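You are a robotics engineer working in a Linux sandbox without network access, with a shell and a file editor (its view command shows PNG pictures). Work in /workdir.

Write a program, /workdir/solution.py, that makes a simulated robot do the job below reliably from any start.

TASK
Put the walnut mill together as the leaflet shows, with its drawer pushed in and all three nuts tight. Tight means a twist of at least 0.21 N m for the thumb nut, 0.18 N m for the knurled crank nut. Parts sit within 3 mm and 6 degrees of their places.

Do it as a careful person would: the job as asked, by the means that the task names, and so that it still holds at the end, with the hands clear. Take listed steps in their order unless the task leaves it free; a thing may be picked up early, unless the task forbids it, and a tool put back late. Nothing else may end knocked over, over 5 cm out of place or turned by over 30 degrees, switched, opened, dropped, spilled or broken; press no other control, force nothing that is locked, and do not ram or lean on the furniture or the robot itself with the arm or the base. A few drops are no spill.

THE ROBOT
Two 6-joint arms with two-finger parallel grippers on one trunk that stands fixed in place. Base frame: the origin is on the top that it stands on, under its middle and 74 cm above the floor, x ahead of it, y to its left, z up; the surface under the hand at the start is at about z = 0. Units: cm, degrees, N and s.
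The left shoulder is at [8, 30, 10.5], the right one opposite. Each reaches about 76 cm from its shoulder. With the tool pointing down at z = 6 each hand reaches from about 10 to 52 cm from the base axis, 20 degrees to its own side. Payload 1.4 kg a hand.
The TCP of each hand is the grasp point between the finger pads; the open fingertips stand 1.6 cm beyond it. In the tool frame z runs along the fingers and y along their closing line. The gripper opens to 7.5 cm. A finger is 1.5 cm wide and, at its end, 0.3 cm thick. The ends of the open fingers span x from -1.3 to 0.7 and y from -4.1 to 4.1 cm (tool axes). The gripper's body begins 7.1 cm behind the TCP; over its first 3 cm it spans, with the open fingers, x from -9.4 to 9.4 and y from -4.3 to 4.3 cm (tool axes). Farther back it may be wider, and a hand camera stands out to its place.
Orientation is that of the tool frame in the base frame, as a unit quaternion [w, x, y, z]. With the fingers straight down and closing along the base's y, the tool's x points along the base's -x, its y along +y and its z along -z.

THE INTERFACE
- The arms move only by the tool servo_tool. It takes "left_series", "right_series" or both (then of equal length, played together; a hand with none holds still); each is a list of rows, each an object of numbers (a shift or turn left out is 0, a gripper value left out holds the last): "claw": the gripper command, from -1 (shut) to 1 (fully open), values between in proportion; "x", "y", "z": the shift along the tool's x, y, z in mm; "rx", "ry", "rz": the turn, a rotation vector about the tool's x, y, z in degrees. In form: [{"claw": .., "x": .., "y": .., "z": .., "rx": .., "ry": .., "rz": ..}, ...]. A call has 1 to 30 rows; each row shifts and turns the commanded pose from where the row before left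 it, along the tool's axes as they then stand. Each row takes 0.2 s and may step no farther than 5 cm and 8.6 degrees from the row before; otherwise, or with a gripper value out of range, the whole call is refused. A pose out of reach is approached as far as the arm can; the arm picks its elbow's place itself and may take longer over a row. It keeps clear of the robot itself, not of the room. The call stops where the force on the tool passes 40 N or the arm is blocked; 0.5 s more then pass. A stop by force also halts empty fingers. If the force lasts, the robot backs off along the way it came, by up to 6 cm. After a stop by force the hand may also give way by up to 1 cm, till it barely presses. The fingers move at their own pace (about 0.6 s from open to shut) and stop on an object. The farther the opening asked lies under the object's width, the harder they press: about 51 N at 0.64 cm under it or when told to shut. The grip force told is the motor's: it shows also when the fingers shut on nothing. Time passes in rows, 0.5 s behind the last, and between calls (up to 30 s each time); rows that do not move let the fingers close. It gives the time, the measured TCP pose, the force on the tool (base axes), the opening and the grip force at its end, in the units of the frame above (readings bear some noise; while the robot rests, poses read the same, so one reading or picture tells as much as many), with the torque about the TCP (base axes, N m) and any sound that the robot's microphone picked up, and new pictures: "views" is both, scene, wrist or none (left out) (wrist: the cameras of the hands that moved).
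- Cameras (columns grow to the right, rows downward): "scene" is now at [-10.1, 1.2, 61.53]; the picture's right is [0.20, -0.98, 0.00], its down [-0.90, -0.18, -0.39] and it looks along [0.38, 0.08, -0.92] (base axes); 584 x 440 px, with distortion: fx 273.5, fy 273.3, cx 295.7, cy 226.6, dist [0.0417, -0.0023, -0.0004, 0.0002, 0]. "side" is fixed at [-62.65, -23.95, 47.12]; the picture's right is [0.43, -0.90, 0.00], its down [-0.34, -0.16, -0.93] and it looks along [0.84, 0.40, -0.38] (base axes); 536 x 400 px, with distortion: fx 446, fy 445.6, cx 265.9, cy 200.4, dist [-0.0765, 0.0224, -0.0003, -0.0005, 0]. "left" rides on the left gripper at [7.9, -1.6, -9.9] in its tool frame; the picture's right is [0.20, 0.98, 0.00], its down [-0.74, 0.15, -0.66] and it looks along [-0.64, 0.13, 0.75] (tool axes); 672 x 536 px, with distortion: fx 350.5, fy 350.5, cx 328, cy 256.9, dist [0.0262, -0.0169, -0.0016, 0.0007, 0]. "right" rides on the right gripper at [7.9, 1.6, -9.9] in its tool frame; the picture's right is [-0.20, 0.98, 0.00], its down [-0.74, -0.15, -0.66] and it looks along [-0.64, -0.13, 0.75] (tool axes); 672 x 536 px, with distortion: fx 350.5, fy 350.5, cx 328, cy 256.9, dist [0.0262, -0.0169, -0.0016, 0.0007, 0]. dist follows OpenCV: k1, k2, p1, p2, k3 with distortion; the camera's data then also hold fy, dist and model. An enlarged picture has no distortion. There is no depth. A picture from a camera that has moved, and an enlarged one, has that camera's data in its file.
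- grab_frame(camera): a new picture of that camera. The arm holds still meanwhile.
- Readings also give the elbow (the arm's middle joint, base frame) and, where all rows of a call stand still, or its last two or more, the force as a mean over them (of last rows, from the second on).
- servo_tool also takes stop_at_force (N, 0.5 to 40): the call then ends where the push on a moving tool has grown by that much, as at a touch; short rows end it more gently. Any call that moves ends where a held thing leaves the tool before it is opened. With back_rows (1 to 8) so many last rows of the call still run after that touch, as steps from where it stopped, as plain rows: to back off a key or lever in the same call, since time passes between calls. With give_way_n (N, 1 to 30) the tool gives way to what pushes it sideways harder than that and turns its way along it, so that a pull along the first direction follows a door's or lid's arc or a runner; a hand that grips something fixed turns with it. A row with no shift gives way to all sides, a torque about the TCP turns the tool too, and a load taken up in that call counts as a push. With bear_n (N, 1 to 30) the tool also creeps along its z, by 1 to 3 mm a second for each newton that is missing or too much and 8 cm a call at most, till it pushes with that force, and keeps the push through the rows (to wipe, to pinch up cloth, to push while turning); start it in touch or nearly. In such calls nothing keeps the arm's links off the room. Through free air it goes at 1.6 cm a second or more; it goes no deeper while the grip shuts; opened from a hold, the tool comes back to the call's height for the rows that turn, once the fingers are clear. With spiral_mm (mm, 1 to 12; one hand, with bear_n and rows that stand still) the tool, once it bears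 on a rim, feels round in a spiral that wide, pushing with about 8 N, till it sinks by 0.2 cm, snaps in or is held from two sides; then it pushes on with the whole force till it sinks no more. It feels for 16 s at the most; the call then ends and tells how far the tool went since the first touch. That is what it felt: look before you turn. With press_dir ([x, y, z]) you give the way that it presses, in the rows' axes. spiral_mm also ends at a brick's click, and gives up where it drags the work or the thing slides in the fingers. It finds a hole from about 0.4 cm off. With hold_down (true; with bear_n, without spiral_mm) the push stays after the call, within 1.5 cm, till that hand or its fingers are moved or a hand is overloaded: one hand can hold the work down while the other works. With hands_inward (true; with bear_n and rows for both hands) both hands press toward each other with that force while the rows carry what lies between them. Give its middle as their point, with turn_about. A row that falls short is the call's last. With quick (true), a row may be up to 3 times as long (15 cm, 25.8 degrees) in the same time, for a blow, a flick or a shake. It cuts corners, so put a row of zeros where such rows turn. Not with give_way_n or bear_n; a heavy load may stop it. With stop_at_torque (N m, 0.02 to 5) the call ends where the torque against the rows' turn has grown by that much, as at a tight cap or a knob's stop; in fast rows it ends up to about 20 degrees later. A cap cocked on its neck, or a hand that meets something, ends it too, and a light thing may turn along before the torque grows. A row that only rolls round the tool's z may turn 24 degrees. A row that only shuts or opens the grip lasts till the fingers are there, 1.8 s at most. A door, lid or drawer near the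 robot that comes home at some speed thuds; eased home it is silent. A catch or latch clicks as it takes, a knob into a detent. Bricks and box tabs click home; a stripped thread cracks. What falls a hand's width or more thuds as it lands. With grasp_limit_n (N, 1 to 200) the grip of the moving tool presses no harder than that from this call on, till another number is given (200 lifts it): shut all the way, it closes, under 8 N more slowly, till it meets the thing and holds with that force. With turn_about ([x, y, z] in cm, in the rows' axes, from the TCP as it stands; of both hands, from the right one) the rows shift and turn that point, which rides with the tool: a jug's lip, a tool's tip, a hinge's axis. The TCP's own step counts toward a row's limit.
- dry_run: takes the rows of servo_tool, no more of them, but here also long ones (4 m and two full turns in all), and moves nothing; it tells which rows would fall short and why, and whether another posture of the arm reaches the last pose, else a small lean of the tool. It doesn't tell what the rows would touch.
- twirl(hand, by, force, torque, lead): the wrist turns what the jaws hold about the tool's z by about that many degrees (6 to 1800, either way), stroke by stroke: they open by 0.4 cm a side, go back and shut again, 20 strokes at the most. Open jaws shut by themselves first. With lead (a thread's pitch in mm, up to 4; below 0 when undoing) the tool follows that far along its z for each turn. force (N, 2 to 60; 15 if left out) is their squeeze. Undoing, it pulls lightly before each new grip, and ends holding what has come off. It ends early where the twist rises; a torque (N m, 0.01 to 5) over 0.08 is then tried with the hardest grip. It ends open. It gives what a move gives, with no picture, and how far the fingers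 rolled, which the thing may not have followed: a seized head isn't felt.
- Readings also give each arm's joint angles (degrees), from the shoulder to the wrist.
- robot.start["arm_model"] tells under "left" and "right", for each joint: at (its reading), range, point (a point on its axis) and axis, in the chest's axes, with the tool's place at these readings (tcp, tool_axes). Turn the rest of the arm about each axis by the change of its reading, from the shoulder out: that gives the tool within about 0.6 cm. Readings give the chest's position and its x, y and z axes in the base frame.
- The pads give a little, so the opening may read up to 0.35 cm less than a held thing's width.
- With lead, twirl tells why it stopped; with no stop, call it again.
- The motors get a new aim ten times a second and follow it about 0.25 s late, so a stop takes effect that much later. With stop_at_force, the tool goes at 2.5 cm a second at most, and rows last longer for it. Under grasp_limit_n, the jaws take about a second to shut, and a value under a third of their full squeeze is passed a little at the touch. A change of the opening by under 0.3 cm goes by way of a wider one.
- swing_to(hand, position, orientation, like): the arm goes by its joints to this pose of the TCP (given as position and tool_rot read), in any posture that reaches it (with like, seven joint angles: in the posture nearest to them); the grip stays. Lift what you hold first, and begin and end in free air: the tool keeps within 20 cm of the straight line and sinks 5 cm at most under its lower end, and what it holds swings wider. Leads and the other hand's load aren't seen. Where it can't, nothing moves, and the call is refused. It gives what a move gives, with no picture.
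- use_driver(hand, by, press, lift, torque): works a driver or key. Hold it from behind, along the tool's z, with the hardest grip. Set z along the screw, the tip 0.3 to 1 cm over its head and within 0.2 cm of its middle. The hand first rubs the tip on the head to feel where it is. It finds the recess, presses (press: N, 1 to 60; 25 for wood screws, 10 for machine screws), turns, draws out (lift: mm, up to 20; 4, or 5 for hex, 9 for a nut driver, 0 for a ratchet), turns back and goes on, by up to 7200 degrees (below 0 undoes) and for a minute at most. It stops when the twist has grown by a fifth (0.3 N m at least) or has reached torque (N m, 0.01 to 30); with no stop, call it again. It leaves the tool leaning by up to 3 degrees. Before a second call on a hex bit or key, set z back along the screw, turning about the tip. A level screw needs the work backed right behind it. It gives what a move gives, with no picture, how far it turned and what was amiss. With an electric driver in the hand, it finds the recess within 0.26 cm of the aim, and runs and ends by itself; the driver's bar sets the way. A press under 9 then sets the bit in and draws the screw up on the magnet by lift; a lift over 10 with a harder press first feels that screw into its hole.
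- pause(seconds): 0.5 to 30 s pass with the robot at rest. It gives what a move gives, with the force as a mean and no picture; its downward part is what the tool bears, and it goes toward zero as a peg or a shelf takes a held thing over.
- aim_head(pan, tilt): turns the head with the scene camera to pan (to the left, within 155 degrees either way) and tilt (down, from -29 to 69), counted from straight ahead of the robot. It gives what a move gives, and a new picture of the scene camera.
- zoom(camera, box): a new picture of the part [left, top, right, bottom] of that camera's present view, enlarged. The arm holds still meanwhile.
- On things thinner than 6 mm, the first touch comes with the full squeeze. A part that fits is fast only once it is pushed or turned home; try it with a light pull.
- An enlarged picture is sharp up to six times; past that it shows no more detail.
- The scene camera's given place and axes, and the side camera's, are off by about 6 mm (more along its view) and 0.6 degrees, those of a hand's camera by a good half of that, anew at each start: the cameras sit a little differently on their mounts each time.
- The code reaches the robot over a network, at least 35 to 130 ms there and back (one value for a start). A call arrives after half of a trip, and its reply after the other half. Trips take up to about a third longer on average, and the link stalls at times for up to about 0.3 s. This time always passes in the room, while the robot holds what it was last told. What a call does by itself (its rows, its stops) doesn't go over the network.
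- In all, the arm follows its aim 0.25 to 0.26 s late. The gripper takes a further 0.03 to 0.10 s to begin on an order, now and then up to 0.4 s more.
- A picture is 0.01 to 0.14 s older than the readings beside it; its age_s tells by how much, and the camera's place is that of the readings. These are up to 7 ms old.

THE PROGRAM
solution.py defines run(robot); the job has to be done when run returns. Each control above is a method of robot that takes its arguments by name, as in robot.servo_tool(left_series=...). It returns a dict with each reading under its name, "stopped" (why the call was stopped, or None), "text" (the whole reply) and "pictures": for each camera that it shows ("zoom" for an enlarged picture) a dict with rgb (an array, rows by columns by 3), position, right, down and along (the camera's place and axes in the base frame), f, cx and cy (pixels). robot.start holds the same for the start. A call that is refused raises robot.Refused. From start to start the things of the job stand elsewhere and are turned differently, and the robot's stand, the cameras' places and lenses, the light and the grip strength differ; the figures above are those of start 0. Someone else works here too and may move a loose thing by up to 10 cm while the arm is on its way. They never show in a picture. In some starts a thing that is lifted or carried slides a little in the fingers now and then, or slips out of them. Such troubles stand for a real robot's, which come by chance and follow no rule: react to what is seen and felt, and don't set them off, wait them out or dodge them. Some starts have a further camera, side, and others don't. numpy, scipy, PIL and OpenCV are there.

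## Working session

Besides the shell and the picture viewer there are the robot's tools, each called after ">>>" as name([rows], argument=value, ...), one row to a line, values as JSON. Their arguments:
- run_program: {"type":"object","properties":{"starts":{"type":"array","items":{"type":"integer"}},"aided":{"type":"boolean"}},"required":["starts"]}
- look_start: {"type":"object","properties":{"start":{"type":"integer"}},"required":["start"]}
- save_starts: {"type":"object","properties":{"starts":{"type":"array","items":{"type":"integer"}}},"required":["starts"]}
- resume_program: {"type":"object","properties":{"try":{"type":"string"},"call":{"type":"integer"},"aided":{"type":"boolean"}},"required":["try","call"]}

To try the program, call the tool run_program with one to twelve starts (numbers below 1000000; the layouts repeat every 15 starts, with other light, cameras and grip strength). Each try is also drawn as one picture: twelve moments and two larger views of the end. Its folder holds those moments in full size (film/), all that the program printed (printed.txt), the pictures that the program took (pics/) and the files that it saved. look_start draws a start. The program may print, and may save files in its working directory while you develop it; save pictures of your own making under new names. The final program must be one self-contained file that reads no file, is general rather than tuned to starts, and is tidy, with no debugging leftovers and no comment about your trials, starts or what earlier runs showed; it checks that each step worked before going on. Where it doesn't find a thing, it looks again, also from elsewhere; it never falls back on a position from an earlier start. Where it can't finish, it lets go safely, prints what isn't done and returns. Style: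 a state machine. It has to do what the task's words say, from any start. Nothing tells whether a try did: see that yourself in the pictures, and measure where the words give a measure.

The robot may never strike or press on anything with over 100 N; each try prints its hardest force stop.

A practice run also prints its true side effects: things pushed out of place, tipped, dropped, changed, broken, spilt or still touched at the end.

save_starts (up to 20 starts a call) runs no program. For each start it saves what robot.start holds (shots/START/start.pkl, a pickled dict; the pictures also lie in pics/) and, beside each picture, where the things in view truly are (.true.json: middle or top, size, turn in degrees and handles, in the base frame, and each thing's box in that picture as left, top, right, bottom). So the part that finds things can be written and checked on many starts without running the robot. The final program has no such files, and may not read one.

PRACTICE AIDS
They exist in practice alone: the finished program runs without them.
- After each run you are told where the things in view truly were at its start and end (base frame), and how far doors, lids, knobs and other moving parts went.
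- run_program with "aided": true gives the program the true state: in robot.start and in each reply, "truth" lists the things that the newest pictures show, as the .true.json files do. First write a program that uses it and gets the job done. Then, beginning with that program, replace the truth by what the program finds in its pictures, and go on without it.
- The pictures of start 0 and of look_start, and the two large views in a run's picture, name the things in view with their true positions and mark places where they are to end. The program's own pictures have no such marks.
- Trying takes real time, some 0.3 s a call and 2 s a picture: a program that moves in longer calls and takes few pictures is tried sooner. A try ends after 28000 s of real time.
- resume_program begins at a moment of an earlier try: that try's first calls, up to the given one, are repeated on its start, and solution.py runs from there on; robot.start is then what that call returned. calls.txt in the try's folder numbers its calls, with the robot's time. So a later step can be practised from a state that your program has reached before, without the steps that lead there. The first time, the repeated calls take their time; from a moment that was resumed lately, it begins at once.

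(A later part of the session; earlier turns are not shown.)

View /workdir/runs/038_start104/film.png

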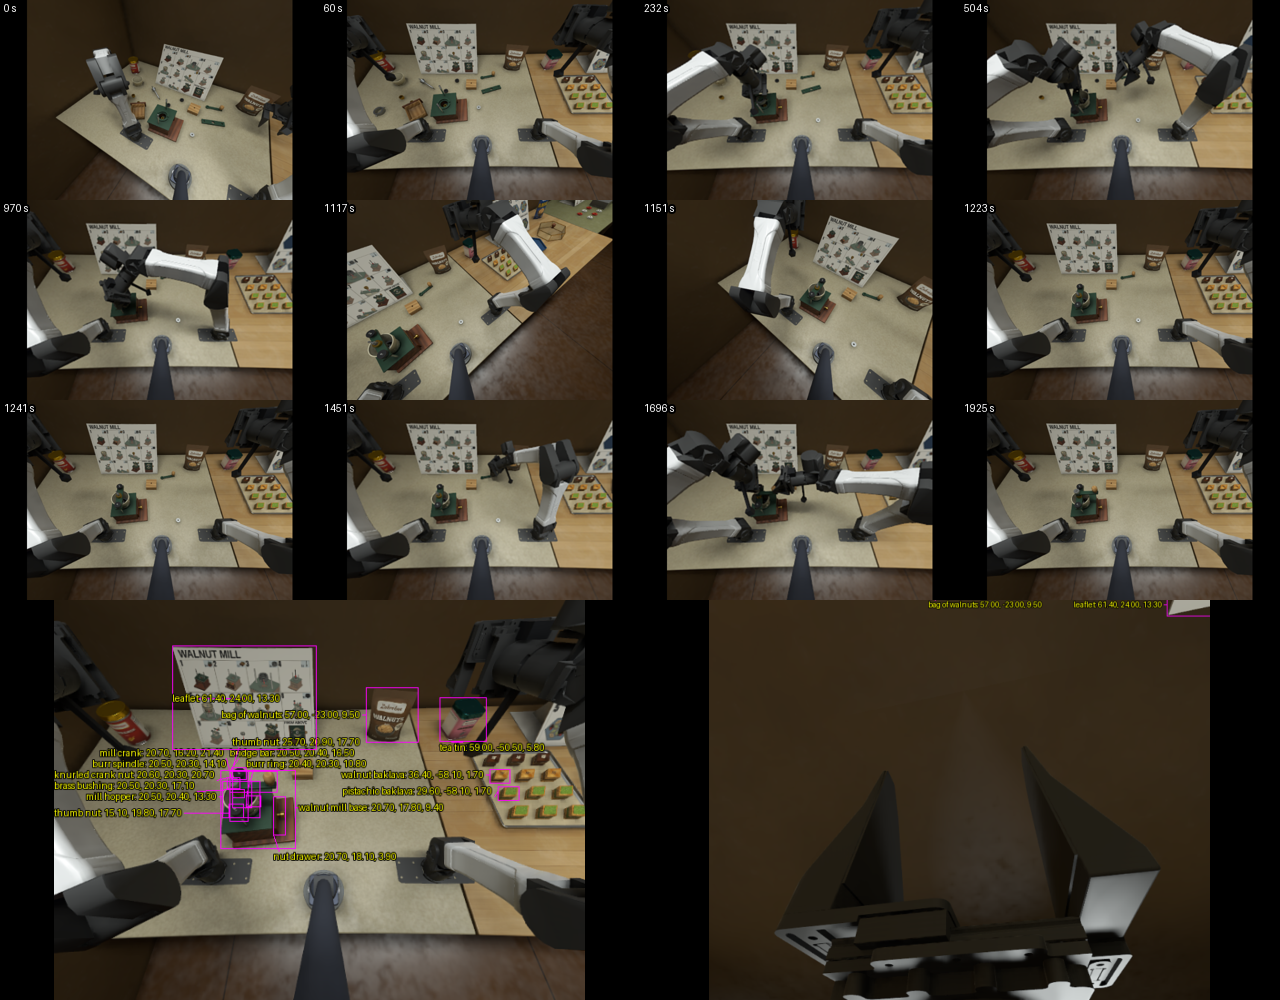

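```bash
cd /workdir && ls && wc -l src/* && cat build.sh && cat src/s80_job*
```

```text
__pycache__
bak
build.sh
dev.py
ed.py
exp
f.sh
hist.py
hooks.py
keep
l.sh
mont.py
ortho.py
pics
plot.py
runs
shots
solution.py
src
start0
t.sh
tr.sh
truth.py
turns.py
tw.py
v.py
   253 src/s10_geom.py
   215 src/s20_shapes.py
    48 src/s25_parts.py
   163 src/s28_frames.py
   243 src/s30_fit.py
   237 src/s40_arm.py
   118 src/s45_kinds.py
    81 src/s47_steps.py
   448 src/s50_plan.py
   169 src/s60_find.py
   352 src/s70_skills.py
   528 src/s80_job.py
  2855 total
#!/bin/bash
# usage: build.sh "dict(cfg)" [experiment file]   |  build.sh final
cd /workdir
if [ "$1" = final ]; then cat src/s*.py > solution.py; else { cat src/s*.py hooks.py $2; echo "CFG=$1"; } > solution.py; fi
python3 -m py_compile solution.py && wc -l solution.py


# ----------------------------------------------------------------------------
# The job, as a state machine. Each state returns the next one.
# ----------------------------------------------------------------------------

SETBACKS_PER_STEP, MOVES_PER_STEP, MISSES_PER_FIT, LOOKS_PER_SEARCH = 8, 24, 9, 10
TWIST_MARGIN, MOST_NUDGE = 1.7, 4.6


class Job(Worker):
    """done counts the finished steps.

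    brought is the present step's part from when it leaves for the mill; fitted is the same, once it sits there.
    """

    def __init__(self, robot):
        super().__init__(robot)
        self.done = self.setbacks = self.moves = self.looks = 0
        self.plan = self.brought = self.fitted = self.looked_from = self.unseen = self.drift = None
        self.goal, self.nudged = Frame(self.table), 0.0

    @property
    def step(self):
        return STEPS[self.done]

    @property
    def seat(self):
        return self.part(self.step.holder).world @ self.step.seat

    @property
    def way(self):
        return self.mill.world[:3, :3] @ self.step.way

    @property
    def loose_parts(self):
        return [part for part in self.parts if part.found and part.parent is self.table and part.kind.pinches]

    def enter(self, state):
        try:
            return state()
        except Exception as trouble:
            print(f"{state.__name__}: {trouble}")
            self.setbacks += 1
            for arm in self.arms.values():
                self.room.shun(arm)
            if state == self.give_up:
                return self.report
            return self.recover if self.setbacks <= SETBACKS_PER_STEP + 3 else self.give_up

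    def work(self, state):
        while state:
            state = self.enter(state)

    # Finding things.

    def prepare(self):
        for arm in self.arms.values():
            self.calibrate(arm)
            raised = vec(arm.posture[0], -25, 80, 70, 0, 0)
            arm.move(*forward(arm.side, np.linspace(arm.posture, raised, 20)[1:]), step=4.5)
        self.chart()
        self.seek(self.scene.panorama())
        self.calibrate_head()
        self.chart()
        return self.survey

    def survey(self):
        """Looks over the table from the head, and finds anew each part that is not where it was."""
        self.park()
        crank = self.part("crank")
        if crank.parent is self.mill:
            self.recognise(crank, self.resting_poses(CRANK_STEP, [0.0]))
        self.turn_head(0)
        picture = self.scene.panorama()
        for part in self.parts:
            if part.found and part.parent is self.table:
                misses = len(part.missed_at) * (part.middle[2] < 8)
                part.found = self.pin([picture], part, SEEN + 0.3 * misses) if self.in_view(picture, part) else not misses
        self.unseen = ground_near(list(ROOT.values()), 60) & ~self.seek(picture)
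        self.looks = 0
        if self.brought and not self.brought.found:
            heights = [self.step.short] + [gate.start for gate in self.step.gates]
            self.brought.found = self.recognise(self.brought, self.resting_poses(self.step, heights))
        return self.search

    def resting_poses(self, step, heights):
        """Where a step's part may have come to rest on its way to the seat."""
        seat, way = self.part(step.holder).world @ step.seat, self.mill.world[:3, :3] @ step.way
        return [moved(seat @ rot_z(angle) @ step.droop, height * way)
                for angle in range(0, 360, 15 if step.name == "crank" else 360) for height in heights]

    def search(self):
        """Looks for what is still missing: with the head turned, then with a hand's camera behind things."""
        blind = self.unseen & self.top
        blind[blind] = np.min([body.distance(GROUND[blind] + UP) for body in self.occluders], 0) > 1.5
        if not self.missing or not blind.any() or self.looks == LOOKS_PER_SEARCH:
            self.park()
            self.chart()
            demand(self.mill.found, "the mill is not to be seen")
            return self.check if self.fitted else self.choose
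        self.looks += 1
        if self.looks <= 2:
            self.turn_head(HEAD_SWEEP * (-1) ** self.looks)
            self.unseen &= ~self.seek(self.scene.panorama())
            return self.search
        likely = ndimage.gaussian_filter(1.0 * blind, 4) * blind * np.exp(-np.linalg.norm(GROUND - self.mill.place, axis=2) / 25)
        spot = GROUND.reshape(-1, 3)[likely.argmax()]
        self.unseen &= ~ground_near([spot], 4)
        for arm in sorted(self.arms.values(), key=lambda arm: norm(ROOT[arm.side] - spot)):
            self.park(self.partner(arm))
            if self.go_and_look(arm, spot + UP, 4.0, rise=(35, 80), screens=self.furniture):
                picture = arm.camera.whole()
                self.match([picture], [])
                self.unseen &= ~(self.seek(picture) & ground_near([spot], 30))
                break
        return self.search

    # Deciding what to do.

    def choose(self):
        if self.done == len(STEPS) or self.moves == MOVES_PER_STEP:
            return self.withdraw
        for part in filter(self.sits_right, self.parts):
            self.brought = self.fitted = part if part.parent is self.mill else part.put(self.mill).loosen(0.15, 1.5)
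        if self.fitted and not self.step.screwed and self.stands_out < self.step.within + 0.015 * self.moves:
            return self.advance
        self.moves += 1
        demand(self.candidates, f"no {self.step.name} is to be seen")
        self.plan = self.room.with_least_slack(self.plan_making_room)
        if self.plan:
            return self.nudge
        self.plan = self.room.with_least_slack(lambda: self.plan_step() or self.plan_clearing())
        if not self.plan:
            for part in self.candidates:
                part.missed_at.append(part.middle)
            raise Setback(f"the hands find no way to fit the {self.step.name}")
        return {Carry: self.fetch, Push: self.push, Strokes: self.screw}[type(self.plan)]

    def sits_right(self, part):
        """Whether a part is straight on the present step's seat, or as near as the hand was to bring it."""
        step = self.step
        return part.found and part.kind.name == step.name and step.holds(inverse(self.seat) @ part.world, 1.5 * step.short + 0.3)

    @property
    def stands_out(self):
        return max((self.fitted.place - self.seat[:3, 3]) @ self.way, 0.0)

    @property
    def candidates(self):
        return [self.fitted] if self.fitted else [part for part in self.loose_parts if part.kind.name == self.step.name]

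    @property
    def lane(self):
        """Points on the present step's part, all along its way to the seat."""
        poses = np.array(self.step.moves(self.mill.world, SWAYS[0])) @ self.seat
        return apply(poses, KINDS[self.step.name].shape.skin).reshape(-1, 3)

    def plan_making_room(self):
        """A nudge of the mill, if something that cannot be taken away is in the drawer's way."""
        enough = min(0.5 * self.setbacks - 0.7, LANE_ROOM / 2)
        if self.fitted or self.step.way[2] or self.room.distance(self.lane, [self.mill, *self.loose_parts]).min() > enough:
            return None
        return plan_nudge(self.room, self.mill, self.lane, self.loose_parts, MOST_NUDGE - self.nudged)

    def plan_step(self):
        """The best plan for what the present step needs next."""
        room, step, fitted, seat = self.room, self.step, self.fitted, self.seat[:3, 3]
        if not fitted:
            return cheapest(map(self.plan_fitting, self.candidates))
        if not step.screwed:
            stroke = -self.stands_out * self.way
            pushes = (Push(room, fitted, apply(fitted.world, DRAWER_KNOB), share * stroke) for share in (1.0, 0.67, 0.33))
            return next((push for push in pushes if np.isfinite(push.cost)), None)
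        if step.name == "thumb nut":
            return cheapest(Strokes(room, arm, fitted, seat) for arm in self.arms.values())
        return plan_counterhold(room, self.part("crank"), fitted, seat)

    def plan_fitting(self, part):
        seats = self.seats_for(part)
        if not seats or any(other is not part and other.distance(self.lane).min() < 1.0 for other in self.loose_parts):
            return None
        ways_in = [(sway, self.step.moves(self.mill.world, sway)) for sway in SWAYS]
        return plan_carry(self.room, part, seats, ways_in if self.step.way[2] else ways_in[:1], self.lift_of(part))

    def lift_of(self, part):
        """The moves that bring a part clear of where it lies. One that sits askew on the mill would jam unless levelled."""
        if part.middle[2] < 8:
            return LIFT
        level = turned_about(aligning(part.world[:3, 2], UP), part.place) if tilt_of(part.world) < 30 else LIFT[0]
        return [LIFT[0]] + [moved(level, z * UP) for z in np.linspace(0.1, max(self.step.hover, 5), 4)]

    def seats_for(self, part):
        """The part's seat; of the crank's four, those in which it droops clear of the posts and a hand can hold it later."""
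        if self.step is not CRANK_STEP:
            return [self.seat]
        seats, costs = self.seat @ rot_z(np.arange(0.0, 360, 90)), []
        for seat in seats:
            with part.imagined(seat @ self.step.droop):
                plan = plan_counterhold(self.room, part, self.part("crank nut"), apply(seat, UP * 0.8))
            off_posts = abs(wrap(yaw_of(inverse(self.mill.world) @ seat), 180))
            costs.append(plan.cost + 0.3 * max(40 - off_posts, 0) if plan else np.inf)
        return list(seats[np.array(costs) < min(costs) + 2.5 + 20 * self.room.slack])

    def plan_clearing(self):
        """A carry that takes away a loose part that is in the way, if that helps."""
        points = np.array([self.candidates[0].middle, self.seat[:3, 3] + self.way * self.step.hover])
        others = sorted(set(self.loose_parts) - set(self.candidates), key=lambda other: other.distance(points).min())
        for k, other in enumerate(others):
            with disregarded(others[:k + 1]):
                plan = self.plan_step()
            if plan:
                hands = apply(plan.tools, [PAD, (8, 0, -10)]).reshape(-1, 3)
                carry = plan_carry(self.room, other, keep_clear=np.vstack([points, hands, self.lane]))
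                if not carry:
                    break
                with disregarded(others[:k]), other.imagined(carry.goal):
                    return self.plan_step() and carry
        return None

    # Carrying a part.

    def fetch(self):
        carry = self.plan
        arm, part = carry.arm, carry.part
        self.goal.put(self.part(self.step.holder) if carry.final else self.table, carry.goal)
        self.park(self.partner(arm))
        part.missed_at.append(part.middle)
        self.reach(arm, part, carry.grip, carry.opening)
        self.grasp(arm, part, carry.width)
        part.missed_at.clear()
        arm.move(*self.lift_of(part)[1:] @ arm.hand.world)
        demand(arm.gripping and self.see(arm, part, wide=False), f"the {part.kind.name} is not in the hand")
        self.aim_at([self.goal.world])
        return self.insert if carry.final else self.set_down

    def aim_at(self, goals):
        demand(self.plan.renew(self.room, goals), f"the {self.plan.part.kind.name} sits badly in the hand")
        self.goal.put(self.goal.parent, self.plan.goal)

    def set_down(self):
        carry = self.plan
        arm, part, self.brought = carry.arm, carry.part, None
        self.travel(arm, carry.tool_for(LIFT[-1] @ self.goal.world))
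        for height in (1.5, 0.2):
            self.see(arm, part, wide=height > 1)
            demand(arm.gripping, f"the {part.kind.name} is not in the hand")
            arm.move(carry.tool_for(moved(self.goal.world, UP * height)))
        arm.press(carry.tool_for(moved(self.goal.world, UP * -0.3)))
        self.let_go(arm, carry.release)
        self.doubt(part.put(self.table, self.goal.world), 0.3, 3)
        part.handled = False
        demand(self.see(arm, part, wide=False), f"the {part.kind.name} did not stay where it was put")
        return self.choose if carry.planned else self.recover

    def insert(self):
        carry, step = self.plan, self.step
        arm, part, self.brought = carry.arm, carry.part, carry.part
        self.travel(arm, carry.tool_for(step.moves(self.mill.world, carry.sway)[-1] @ self.goal.world))
        self.watch(self.partner(arm), (part.middle + apply(self.goal.world, part.shape.middle)) / 2, step.mouth,
                   unlike=part.middle - arm.camera.place)
        arm.hand.mistrust()
        self.look_at_fit(wide=True)
        self.aim_at([self.goal.world])
        self.lower()
        self.let_go(arm, carry.release, self.mill)
        part.local = part.local @ step.droop
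        self.doubt(part, 0.15, 1.5 + 0.4 * tilt_of(step.droop))
        self.inspect(arm, part)
        return self.choose

    def views_of(self, part, place, arms):
        """Pictures of what shows of a part at a place on the mill, from one arm after another that can go and look."""
        point, radius = (part.shape.middle, part.shape.radius) if self.step.way[2] else (DRAWER_KNOB, 4.0)
        for arm in arms:
            self.park(self.partner(arm))
            if self.go_and_look(arm, apply(place, point), radius, rise=(15, 55), screens=[self.mill]):
                yield self.pictures_of(arm, apply(place, point), radius + 3)

    def inspect(self, arm, part):
        """Makes sure that a part which an arm has just left sits right."""
        near = self.pictures_of(arm, part.middle, part.shape.radius + 3)
        for pictures in chain([near], self.views_of(part, part.world, (arm, self.partner(arm)))):
            if self.match(pictures, [self.mill, part]) and self.sits_right(part):
                self.fitted = part
                return
        self.reject(part)

    def reject(self, part):
        self.fitted = None
        part.put(self.table)
        raise Setback(f"the {part.kind.name} does not sit right")

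    def check(self):
        """Finds how far a part that is pushed or screwed home has got, in pictures that would show it on its seat."""
        part, missed = self.fitted, False
        for pictures in self.views_of(part, self.seat, sorted(self.arms.values(), key=lambda arm: -ROOT[arm.side] @ self.way)):
            with disregarded([part]), part.imagined(self.seat):
                if self.points_in_view(pictures[1], part) < 70:
                    continue
                self.match(pictures, [self.mill])
            if self.gauge(pictures, part):
                return self.choose
            missed = True
        return self.reject(part) if missed else self.choose

    def gauge(self, pictures, part):
        """Slides a part along its way to where it fits some pictures best. Tells whether it shows there."""
        most, best, expected = SEEN, part.local, self.stands_out
        for guess in self.resting_poses(self.step, np.arange(0, 1.5 * self.step.short, 0.7)):
            part.put(self.mill, guess).loosen(0.06 + 0.15 * abs(self.step.way), 0.7)
            fit = Fit(list(product(pictures, (self.mill, part))), self.occluders).search(600)
            merit = fit.support(part) - min(0.08 * abs(self.stands_out - expected), 0.1)
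            if merit > most:
                most, best = merit, part.local
            fit.undo()
        part.put(self.mill, self.mill.world @ best).loosen(0.06, 0.7)
        return most > SEEN

    @property
    def way_left(self):
        return (self.plan.part.place - self.goal.place) @ self.way

    def before_seat(self, distance, guide):
        """The pose on the way to the seat, on the axis of the guiding part."""
        place = self.step.offset(self.mill.world, distance, self.plan.sway) @ self.goal.world
        if guide is not self.mill:
            axis = guide.world[:3, 2]
            place[:3, 3] = guide.place + axis * (place[2, 3] - guide.place[2]) / axis[2]
        return place

    def look_at_fit(self, wide):
        step = self.step
        guides = [self.part(gate.guide) for gate in step.gates]
        demand(self.see(self.plan.arm, self.mill, self.part(step.holder), self.plan.part, also=guides,
                        radius=step.mouth, wide=wide), f"the {step.name} or the mill is not where it was")
        self.looked_from = self.way_left

    def lower(self):
        """Brings the held part along its way, through each gate and on until it will go no farther."""
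        step, misses, blocked = self.step, 0, False
        while self.way_left > step.short + min(0.25 + 0.1 * misses, 0.55 * (step.gates[-1].start - step.short)):
            left = self.way_left
            ahead = [gate for gate in step.gates if gate.start < left + 0.18]
            if blocked:
                misses += 1
                demand(misses < MISSES_PER_FIT, f"the {step.name} does not go on")
                gate = min(step.gates, key=lambda gate: abs(gate.start - left))
                blocked = not self.pass_gate(gate._replace(start=left), misses)
            elif ahead:
                blocked = not self.pass_gate(ahead[0], 0)
            if not blocked and len(ahead) < 2:
                end = self.plan.tool_for(self.before_seat(step.short, self.part(step.gates[-1].guide)))
                self.plan.arm.press(end, moved(end, -0.4 * UP - 0.3 * self.way))
                blocked = True

    def pass_gate(self, gate, misses):
        """Lines the held part up with a gate, taps it in, and rubs where it stands on the rim. Tells whether it is in."""
        arm, part, way = self.plan.arm, self.plan.part, self.way
        if misses == 0:
            self.drift = np.zeros(3)
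        elif misses % 4 == 3:
            arm.hand.mistrust()
        aside = np.cross(way, RANDOM.normal(size=3)) * 0.04 * min(misses, 3) - self.drift
        spin = rot_z(self.step.wiggle * (0, 0, 1, -1)[misses % 4])

        def mouth():
            return self.before_seat(gate.start, self.part(gate.guide))

        def tool_at(height):
            return self.plan.tool_for(moved(mouth() @ spin, aside + height * way))

        for _ in range(4):
            far = self.way_left - gate.start > 1.4
            arm.move(tool_at(0.9 if far else gate.lead), step=0.8)
            demand(norm(arm.lag) < 2.2, f"something is in the {part.kind.name}'s way")
            if gate.play < 0.3 and (misses % 2 or self.looked_from - gate.start > (3.0 if far else 0.6 + 5 * gate.play)):
                self.look_at_fit(wide=far)
            off = inverse(mouth()) @ part.world
            if not far and norm(np.cross(off[:3, 3], self.step.way)) < 0.2 + gate.play and tilt_of(off) < 2:
                break
        self.settle(arm, tool_at(gate.lead), part.local[:3, 3], within=max(0.6 * gate.play, 0.06))
        inside = gate.start - min([0.3] + [0.55 * (gate.start - g.start) for g in self.step.gates if g.start < gate.start - 0.2])
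        arm.press(tool_at(-0.55), step=0.15)
        if self.way_left > inside:
            landed = part.place - mouth()[:3, 3]
            self.drift = np.clip(self.drift + 0.5 * (landed - landed @ way * way), -0.3, 0.3)
            self.rub(arm, tool_at(self.way_left - gate.start), way, self.step.wiggle)
            arm.press(tool_at(-0.8))
        return self.way_left < inside

    # Pushing and screwing.

    def nudge(self):
        """Pushes the mill a little aside."""
        arm, mill, tools = self.plan.arm, self.mill, self.plan.tools
        grip, stroke = inverse(mill.world) @ tools[0], (tools[-1] - tools[0])[:3, 3]
        self.park(self.partner(arm))
        self.reach(arm, mill, grip, 0.0)
        self.nudged += norm(stroke)
        self.shove(arm, mill.world @ grip, stroke)
        self.draw_back(arm, stroke)
        self.doubt(mill.put(self.table, moved(mill.world, stroke)), 0.4, 2 * norm(stroke))
        return self.survey

    def draw_back(self, arm, stroke):
        arm.press(moved(arm.hand.world, -0.8 * unit(stroke)))
        self.let_go(arm, 0.0)
        arm.open(FULL_OPENING / 2)

    def push(self):
        """Pushes the drawer home."""
        arm, drawer, tools = self.plan.arm, self.fitted, self.plan.tools
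        planned = inverse(drawer.world)
        self.park(self.partner(arm))
        self.reach(arm, drawer, planned @ tools[0], 0.0)
        tools = drawer.world @ planned @ tools
        arm.press(*tools, moved(tools[-1], -(PUSH_GAP + 1.0) * self.way), step=0.35)
        gone = (apply(tools[0], PAD) - arm.pad) @ self.way - PUSH_GAP
        drawer.put(self.mill, moved(drawer.world, -np.clip(gone, 0, self.stands_out) * self.way))
        self.draw_back(arm, -self.way)
        return self.check

    def screw(self):
        strokes, nut, step = self.plan, self.fitted, self.step
        arm, partner = strokes.arm, self.partner(strokes.arm)
        if strokes.counterhold is None:
            self.park(partner)
        else:
            self.park(arm)
            self.hold_crank(partner, strokes.counterhold)
        self.reach(arm, nut, inverse(nut.world) @ strokes.tool(nut.place, strokes.entry), strokes.opening)
        arm.move(*strokes.arc(nut.place, strokes.entry, strokes.first))
        demand(self.see(arm, self.mill, nut, radius=4, wide=False), f"the {step.name} is not where it was")
        seat = vec(*nut.place[:2], self.seat[2, 3])
        turned = THREAD * np.clip(1.05 - (nut.place - seat)[2] / step.short, 0, 1)
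        if abs(turned - nut.turned) > THREAD / 4:
            nut.turned = turned
        self.run_down(strokes, nut, seat, step.short)
        tight = not step.twist or self.tighten(strokes, nut, seat, TWIST_MARGIN * step.twist)
        arm.relax(strokes.opening)
        arm.move(*strokes.arc(seat + 0.3 * UP, strokes.azimuth, strokes.entry))
        self.let_go(arm, strokes.opening)
        if strokes.counterhold is not None:
            self.let_go(partner, KNOB_OPENING)
        nut.put(self.mill, self.seat).loosen((0.05, 0.05, 0.3), 1.0)
        self.inspect(arm, nut)
        demand(tight and step.holds(inverse(self.seat) @ nut.world, 0.25), f"the {step.name} is not home")
        return self.advance

    def hold_crank(self, arm, grip):
        """Takes the crank by its knob and lifts it level."""
        crank = self.part("crank")
        self.reach(arm, crank, grip, KNOB_OPENING)
        self.grasp(arm, crank, KNOB_WIDTH)
        for _ in range(3):
            tool = levelled(crank, self.seat[:3, 3]) @ inverse(crank.local)
            arm.move(tool, step=0.4)
            self.settle(arm, tool)
            seen = self.see(arm, self.mill, crank, wide=False)
            if not seen or tilt_of(crank.world) < 1.5:
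                break
        arm.held = None
        crank.put(self.mill).loosen(0.05, 1.0)
        demand(seen, "the crank does not show")

    def advance(self):
        self.done += 1
        self.setbacks = self.moves = 0
        self.brought = self.fitted = self.part("drawer") if self.done == len(STEPS) - 1 else None
        return self.check if self.fitted else self.choose

    # Getting out of trouble, and ending.

    def recover(self):
        """Frees both hands, then has a new look at everything."""
        for arm in sorted(self.arms.values(), key=lambda arm: arm.held is not None):
            if arm.held and isinstance(self.plan, Carry):
                return self.unload
            if self.room.clearance(arm, arm.posture[None], arm.width).min() < 2.5:
                self.let_go(arm, min(arm.width + 1.5, FULL_OPENING))
        return self.survey if self.setbacks <= SETBACKS_PER_STEP else self.withdraw

    def unload(self):
        """Takes the held part away from the mill and finds it a spot on the table."""
        carry, step = self.plan, self.step
        arm, part = carry.arm, carry.part
        arm.relax()
        if not arm.gripping:
            part.found = False
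            self.let_go(arm, min(arm.width + 2, FULL_OPENING))
            return self.recover
        self.see(arm, part)
        if carry.final and norm(part.place - self.goal.place) < step.hover:
            out = moved(arm.hand.world, self.way * (step.hover - self.way_left))
            arm.move(out, moved(out, 2 * UP), step=0.4)
        carry.sway, carry.planned, carry.moves = None, False, LIFT
        self.park(self.partner(arm))
        for rests in (part.kind.rests[:1], part.kind.rests):
            for spot in free_spots(self.room, part):
                places = lying_poses(self.room, part, spot, rests)
                if places and carry.renew(self.room, places):
                    self.goal.put(self.table, carry.goal)
                    return self.set_down
        raise Setback(f"there is no spot for the {part.kind.name}")

    def give_up(self):
        """Lowers what a hand still holds until something bears it, and lets go."""
        for arm in self.arms.values():
            while arm.held and arm.held.corners[:, 2].min() > 0 and arm.move(moved(arm.hand.world, -UP), within=0):
                pass
            self.let_go(arm, min(arm.width + 1.5, FULL_OPENING))
        return self.report

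    def withdraw(self):
        self.park()
        return self.report

    def report(self):
        if self.done < len(STEPS):
            print("Not done:", ", ".join(step.task for step in STEPS[self.done:]))
        else:
            print("The mill is put together.")


def run(robot):
    job = Job(robot)
    job.work(job.prepare)
```

```bash
cd /workdir && cat src/s70_skills*
```

```text
# ----------------------------------------------------------------------------
# Skills: looking, travelling, taking, lowering and letting go.
# ----------------------------------------------------------------------------

SLIPS = ((0.02, 0.2), (0.25, 3.0), (0.6, 9.0))
HEAD_TILT, HEAD_SWEEP, NECK = 60, 40, vec(-16, 0, 0)
THREAD, QUICK_TURN = 6 * 360, 12.0
RUB_PRESSURE, RUB_FORCE = 1.2, 2.0


class Setback(Exception):
    """A step did not go as it should."""


def demand(condition, complaint):
    if not condition:
        raise Setback(complaint)


class Worker:
    def __init__(self, robot):
        self.robot = robot
        self.table = Frame()
        self.arms = {side: Arm(robot, side, self.table) for side in SIDES}
        self.head = Frame(self.table, camera_pose(robot.start["pictures"]["scene"]))
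        self.scene = Camera(robot, "scene", self.head, np.eye(4)).loosen((0.6, 0.6, 1.2), 0.6)
        self.parts = [Part(kind, self.table) for kind in KINDS.values() for _ in range(1 + (kind.name == "thumb nut"))]
        self.mill = self.part("base")
        self.room = Room(self.arms, self.parts)
        self.top, self.own_ground = ground_near([(25, 0)], 25), ground_near(list(ROOT.values()), 16)
        for arm in self.arms.values():
            self.own_ground |= ground_near(arm.bulk.shape.centres, arm.bulk.shape.radii + 4)
        self.table_votes = np.zeros(self.top.shape, int)
        self.watcher = self.gaze = None

    def part(self, name):
        return next(part for part in self.parts if part.kind.name == name)

    def partner(self, arm):
        return next(other for other in self.arms.values() if other is not arm)

    @property
    def furniture(self):
        """The parts, and what stands fixed of the robot."""
        pole = Body(Balls(POLE_BALLS[:, :3], POLE_BALLS[:, 3] - 0.4), self.table)
        return [part for part in self.parts if part.found] + [pole, Body(MOUNTS, self.table)]

    @property
    def occluders(self):
        return self.furniture + [body for arm in self.arms.values() for body in (*arm.fingers.values(), arm.bulk)]

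    @property
    def missing(self):
        return [part for part in self.parts if not part.found]

    def turn_head(self, pan):
        if pan != self.gaze:
            self.head.local = camera_pose(self.robot.aim_head(pan=pan, tilt=HEAD_TILT)["pictures"]["scene"])
            self.scene.loosen(0.03, 0.1)
            self.gaze = pan

    def face(self, point, radius):
        """Turns the head no farther from straight ahead than a ball around a point needs."""
        view = self.scene.view
        for pan in range(0, 160, HEAD_SWEEP) if point[1] > 0 else range(0, -160, -HEAD_SWEEP):
            ball = apply(turned_about(rot_z(self.gaze - pan), NECK), point + radius * ALL_ROUND)
            if view.shows(view.project(ball)[0]).all():
                break
        self.turn_head(pan)

    def points_in_view(self, picture, part):
        return len(Sight(picture, part, self.occluders).points)

    def in_view(self, picture, part):
        return self.points_in_view(picture, part) > 0.6 * len(Sight(picture, part, ()).points)

    def scan(self, picture):
        known = [body for body in self.occluders if not any(map(body.hangs_on, self.missing))]
        return Scan(picture, GROUND[self.top & (self.room.heights == 0)], known)

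    def chart(self):
        """Maps the table top and the unknown things on it.

        All beyond it counts as a wall, but for where the arms started, and the side from which the leaflet is read.
        """
        heights, leaflet = 0, self.part("leaflet")
        for pan in (HEAD_SWEEP, -HEAD_SWEEP, 0):
            self.turn_head(pan)
            scan = self.scan(self.scene.whole())
            self.table_votes += np.where(scan.at(scan.coloured("table"), GROUND), 1, -1) * scan.sees(GROUND)
            heights = np.maximum(heights, scan.clutter(20 if leaflet.found else 28))
        self.top = table_top(self.table_votes)
        free = GROUND[self.top | self.own_ground]
        free = hull_of(np.vstack([free, free - 25 * leaflet.found * leaflet.world[:3, 1]]))
        rim = ndimage.binary_dilation(self.top, iterations=4) & ~ndimage.binary_erosion(self.top, iterations=3)
        self.room.set_clutter(np.select([~free, rim | ground_near(list(ROOT.values()), 10), self.top], [np.inf, 0, heights], 10))
        self.room.choose_rests()

    def seek(self, picture):
        """Looks for the missing parts in a picture. Gives the ground cells that it shows well."""
        scan = self.scan(picture)
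        for part in self.missing:
            part.found = Search(scan, part.put(self.table)).find(self.top)
        return ndimage.binary_erosion(scan.sees(GROUND + UP), iterations=2)

    def calibrate(self, arm):
        """Finds the hand camera's true place from how it sees the fingers."""
        for opening in (FULL_OPENING, 4.0):
            arm.open(opening)
            picture = arm.camera.close_up(apply(arm.hand.world, (0, 0, -1)), 5.0)
            fit = Fit([(picture, finger) for finger in arm.fingers.values()]).search()
            fit.accept() if fit.support() > SEEN else fit.undo()

    def calibrate_head(self):
        """Finds the head camera's true place from how it sees the parts as the head turns."""
        for pan in (HEAD_SWEEP, -HEAD_SWEEP):
            self.turn_head(pan)
            pictures = [self.scene.whole()] + [self.scene.close_up(self.mill.middle, 18)] * self.mill.found
            pairs = [(picture, part) for picture in pictures for part in self.parts if part.found]
            if pairs:
                fit = Fit(pairs, self.occluders).search()
                fit.accept() if fit.support() > SEEN else fit.undo()

    def on_table(self, part):
        return part.parent is self.table and bool(part.corners[:, 2].min() < 0.4)

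    def has_fallen(self, part):
        return part.handled and self.on_table(part)

    def doubt(self, part, along, about):
        """Allows for a part having moved, in the ways that it can."""
        if isinstance(part.parent, Hand):
            part.loosen(along, about, part.parent.world @ shift(*PAD))
        elif self.on_table(part):
            part.loosen_flat(along, about)
            if tilt_of(part.world) > 3:
                part.loosen(along / 8, about / 4, shift(*part.middle))
        else:
            part.loosen(along, about, shift(*part.middle if part.parent is self.table else part.place))

    def pin(self, pictures, part, least=SEEN):
        """Fits one part and what hangs on it, allowing for ever wider slips. Tells whether it is there."""
        pairs = [(picture, body) for picture in pictures for body in self.parts if body.hangs_on(part)]
        starts = [part.world] + [part.world @ flip for flip in part.kind.flips if self.has_fallen(part)]
        prior, merits = part.belief.covariance.copy(), {}
        for k, slip in enumerate(SLIPS):
            self.doubt(part, *slip)
            for start in starts:
                with part.imagined(start):
                    corners = apply(part.local, part.shape.corners)
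                    fit = Fit(pairs, self.occluders).search()
                    moved_by = np.linalg.norm(apply(part.local, part.shape.corners) - corners, axis=1).max()
                    merits[fit.undo()] = agreement(fit.sights) - 0.025 * k - min(0.08 * moved_by, 0.12)
        best = max(merits, key=merits.get)
        if best.support() < max(least, part.kind.seen):
            part.belief.covariance = prior
            return False
        best.accept()
        return True

    def recognise(self, part, guesses):
        """Looks from the head for a part at some poses on the mill. Tells whether it is at one of them."""
        first, middles = part.world, np.array([apply(guess, part.shape.middle) for guess in guesses])
        middle = middles.mean(0)
        radius = part.shape.radius + np.linalg.norm(middles - middle, axis=1).max() + 1
        self.face(middle, radius)
        picture = self.scene.close_up(middle, radius)

        def merit(guess):
            self.doubt(part.put(part.parent, guess), 0.2, 5)
            return agreement(Fit([(picture, part)], self.occluders).search(600).undo().sights)

        if self.pin([picture], part.put(part.parent, max(guesses, key=merit)), least=0.62):
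            return True
        self.doubt(part.put(part.parent, first), *SLIPS[1])
        return False

    def match(self, pictures, needed, also=()):
        """Fits all that shows to pictures. Tells whether the needed parts are there, of which the last must show.

        They and some others may have moved.
        """
        crank = self.part("crank")
        movable = list(dict.fromkeys([*needed, *also] + [crank] * (crank.parent is self.mill)))
        for part in dict.fromkeys([self.mill, *movable]):
            self.doubt(part, *SLIPS[0])
        fingers = [finger for arm in self.arms.values() if arm.camera is pictures[-1].camera for finger in arm.fingers.values()]
        near = [part for part in self.parts if norm(part.middle - pictures[-1].camera.place) < 45 and part.shape is not LEAFLET]
        bodies = [part for part in self.parts if part.found and (part in near or any(map(part.hangs_on, movable)))] + fingers
        fit = Fit([(picture, body) for picture in pictures for body in bodies], self.occluders).search()
        shown = [part for part in movable if part in needed[-1:] or len(fit.matches(part)) > 50]
        unsure = [p for p in shown if fit.support(p) < CLEARLY_SEEN - 0.1 * (p is self.mill) or self.has_fallen(p)]
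        fit.sights = [s for s in fit.sights if s.matched.mean() > SEEN and not any(map(s.body.hangs_on, unsure))]
        fit.refine((1.5,)).accept()
        if not all(self.pin(pictures, part) or part not in needed for part in unsure):
            return False
        for part in needed:
            if part.kind.marks and find_turn(pictures, part, self.occluders):
                self.pin(pictures, part)
        return True

    def pictures_of(self, arm, point, radius, wide=True):
        """Pictures of a ball around a point, from the head and the hands."""
        self.face(point, radius)
        pictures = [self.scene.close_up(point, radius + 2), arm.camera.close_up(point, radius)]
        if wide and pictures[-1].focal > 1.5 * arm.camera.view.focal:
            pictures.append(arm.camera.whole())
        if self.watcher not in (None, arm):
            pictures.insert(1, self.watcher.camera.close_up(point, max(radius + 1, 7.0)))
        return pictures

    def see(self, arm, *needed, also=(), radius=None, wide=True):
        """Looks at the last of some parts. Tells whether all are about where they should be."""
        return self.match(self.pictures_of(arm, needed[-1].middle, radius or needed[-1].shape.radius + 1.5, wide), needed, also)

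    def go_and_look(self, arm, point, radius, **how):
        """Brings a hand's camera to bear on a ball around a point, if it can get there."""
        goal = self.room.viewpoint(arm, point, radius, **how)
        try:
            demand(goal is not None, "there is no place to look from")
            self.travel(arm, goal, FULL_OPENING)
        except Setback:
            self.park(arm)
            return False
        return True

    def watch(self, helper, point, radius, **how):
        """Has an idle hand's camera join in the looks at a point of the mill."""
        if self.go_and_look(helper, point, radius, **how) and self.see(helper, self.mill, radius=14, wide=False):
            self.watcher = helper

    def travel(self, arm, goal, opening=None):
        """Goes through the air to a pose."""
        if arm is self.watcher:
            self.watcher = None
        arm.allow_for_sag()
        route = self.room.route(arm, solve(arm.side, goal))
        demand(route is not None, f"the {arm.side} arm finds no clear way")
        poses = []
        for a, b in zip(route, route[1:]):
            count = math.ceil(max(abs(b - a).max() / 5, gap(forward(arm.side, a), forward(arm.side, b))[0] / 2.6)) + 1
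            share = np.arange(1, count + 1) / count
            poses += list(forward(arm.side, a + np.outer(share - 0.08 * np.sin(2 * math.pi * share), b - a)))
        demand(arm.move(*poses, step=4.5, within=2.2, openings=[None] * (len(poses) // 2) + [opening]),
               f"the {arm.side} arm was stopped on its way")

    def park(self, *arms):
        """Brings some arms, or else both, to their rests."""
        for arm in arms or self.arms.values():
            if abs(arm.posture - self.room.rest[arm.side]).max() > 8:
                self.travel(arm, forward(arm.side, self.room.rest[arm.side]))

    def settle(self, arm, goal, point=PAD, within=0.1):
        """Corrects the small errors that the joints' friction leaves at a point of the tool."""
        for _ in range(5):
            if norm((apply(goal, point) - apply(arm.hand.world, point)) * (1, 1, 0.5)) < within:
                return
            arm.move(blend(arm.hand.world, goal, 0.8))

    def reach(self, arm, part, grip, opening):
        """Brings the fingers to a pose on a part."""

        def before(back):
            return moved(part.world @ grip, back * way_out(part.world @ grip))

        self.travel(arm, before(STAND_OFF), opening)
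        for back, radius in ((1.8, 6.0), (0.0, 4.0)):
            first, hidden = part.world, back == 0 and self.points_in_view(arm.camera.view, part) < 25
            demand(self.see(arm, part, radius=max(radius, part.shape.radius + 1), wide=back > 0) or hidden,
                   f"the {part.kind.name} is not where it was")
            if part.kind.round:
                grip = rot_z(yaw_of(inverse(part.world) @ first)) @ grip
            if gap(before(0), arm.hand.world)[1] > 15:
                part.missed_at.clear()
                raise Setback(f"the {part.kind.name} lies another way round")
            demand(arm.move(before(back + 0.4 * STAND_OFF * (back > 0)), before(back)),
                   f"the fingers met something beside the {part.kind.name}")
        self.settle(arm, before(0))

    def grasp(self, arm, part, width):
        arm.shut()
        demand(-0.45 < arm.width - width < 0.35, f"the fingers missed the {part.kind.name}")
        arm.held, part.handled = part.put(arm.hand), True
        self.doubt(part, 0.12, 1.5)

    def let_go(self, arm, opening, parent=None):
        """Opens the fingers and draws them away."""
        if arm.held:
            arm.held.put(parent or self.table)
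            arm.held = None
        arm.relax(opening)
        tool = arm.hand.world
        arm.allow_for_sag()
        arm.move(moved(tool, way_out(tool)), moved(tool, STAND_OFF * way_out(tool)))

    def rub(self, arm, tool, way, wiggle):
        """Rests the held part lightly on a rim and urges it round ever harder, turning it to and fro."""
        pivot, axes = apply(tool, arm.held.local[:3, 3]), aligning(UP, way)
        arm.press(*[arm.pushing(turned_about(rot_z(wiggle * math.sin(12 * share ** 2)), pivot) @ tool, pivot,
                                axes @ heading(1200 * share) * RUB_FORCE * share - RUB_PRESSURE * way)
                    for share in np.sqrt(np.arange(1, 27) / 26)], step=0.9)

    def regrip(self, strokes, nut, place, force):
        """Opens the fingers, goes back to where a stroke begins and shuts them on the nut."""
        arm = strokes.arm
        back = [arm.hand.reading_for(tool) for tool in strokes.arc(place, strokes.azimuth, strokes.first, QUICK_TURN)]
        free = arm.send([arm.hand.reading] * 2 + back + back[-1:], [None, strokes.opening], quick=True)
        demand(free and norm(arm.lag) < 1.5, f"the fingers met something at the {nut.kind.name}")
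        if norm(arm.lag) > 0.3:
            arm.allow_for_sag()
            self.settle(arm, strokes.tool(place, strokes.first), within=0.2)
        arm.shut(force)
        demand(abs(arm.width - nut.kind.pinches[0][1]) < 0.5, f"the fingers missed the {nut.kind.name}")

    def run_down(self, strokes, nut, seat, length):
        """Turns a nut down a thread of some length, stroke by stroke, until it is all but on its seat or goes no farther."""
        arm, stops = strokes.arm, 0
        while nut.turned < THREAD - 80 and stops < 4:
            place = seat + UP * length * (1 - nut.turned / THREAD)
            self.regrip(strokes, nut, place, 30)
            first, last = strokes.azimuth, max(strokes.last, strokes.first - (THREAD - 50 - nut.turned))
            ahead = strokes.arc(place - 0.2 * UP, strokes.first, last, QUICK_TURN)
            free = arm.send([arm.hand.reading_for(tool) for tool in ahead], quick=True, stop_at_torque=0.45)
            stops = 0 if free else stops + 1
            nut.turned += first - strokes.azimuth

    def tighten(self, strokes, nut, seat, twist):
        """Turns a nut on in small steps. Tells whether the twist rose by so much over what it took before, and stayed."""
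        arm, felt = strokes.arm, []
        while len(felt) < 130:
            self.regrip(strokes, nut, seat, 200)
            for azimuth in np.arange(strokes.first - 5, strokes.last - 1, -5):
                arm.press(strokes.tool(seat, azimuth + 2.5), strokes.tool(seat, azimuth))
                felt.append(arm.twist)
                dragging = np.clip(np.median([0] + felt[-30:-9]), 0.12, 0.25)
                if len(felt) > 4 and np.median(felt[-5:]) > dragging + twist:
                    return True
                demand(norm(arm.lag) < 2.0, f"the mill gives way under the {nut.kind.name}")
        return False

    def shove(self, arm, tool, stroke):
        """Pushes what stands before a tool pose through a stroke, no harder than it takes."""
        way, gone, force = unit(stroke), 0.0, 0.0
        while gone < norm(stroke) + PUSH_GAP and force < 18:
            ahead = moved(tool, (gone + 0.3) * way)
            if not arm.press(arm.pushing(ahead, apply(ahead, PAD), force * way)):
                break
            before, gone = gone, (arm.pad - apply(tool, PAD)) @ way
            force += 1.0 * (gone < before + 0.1)
        arm.relax()
```

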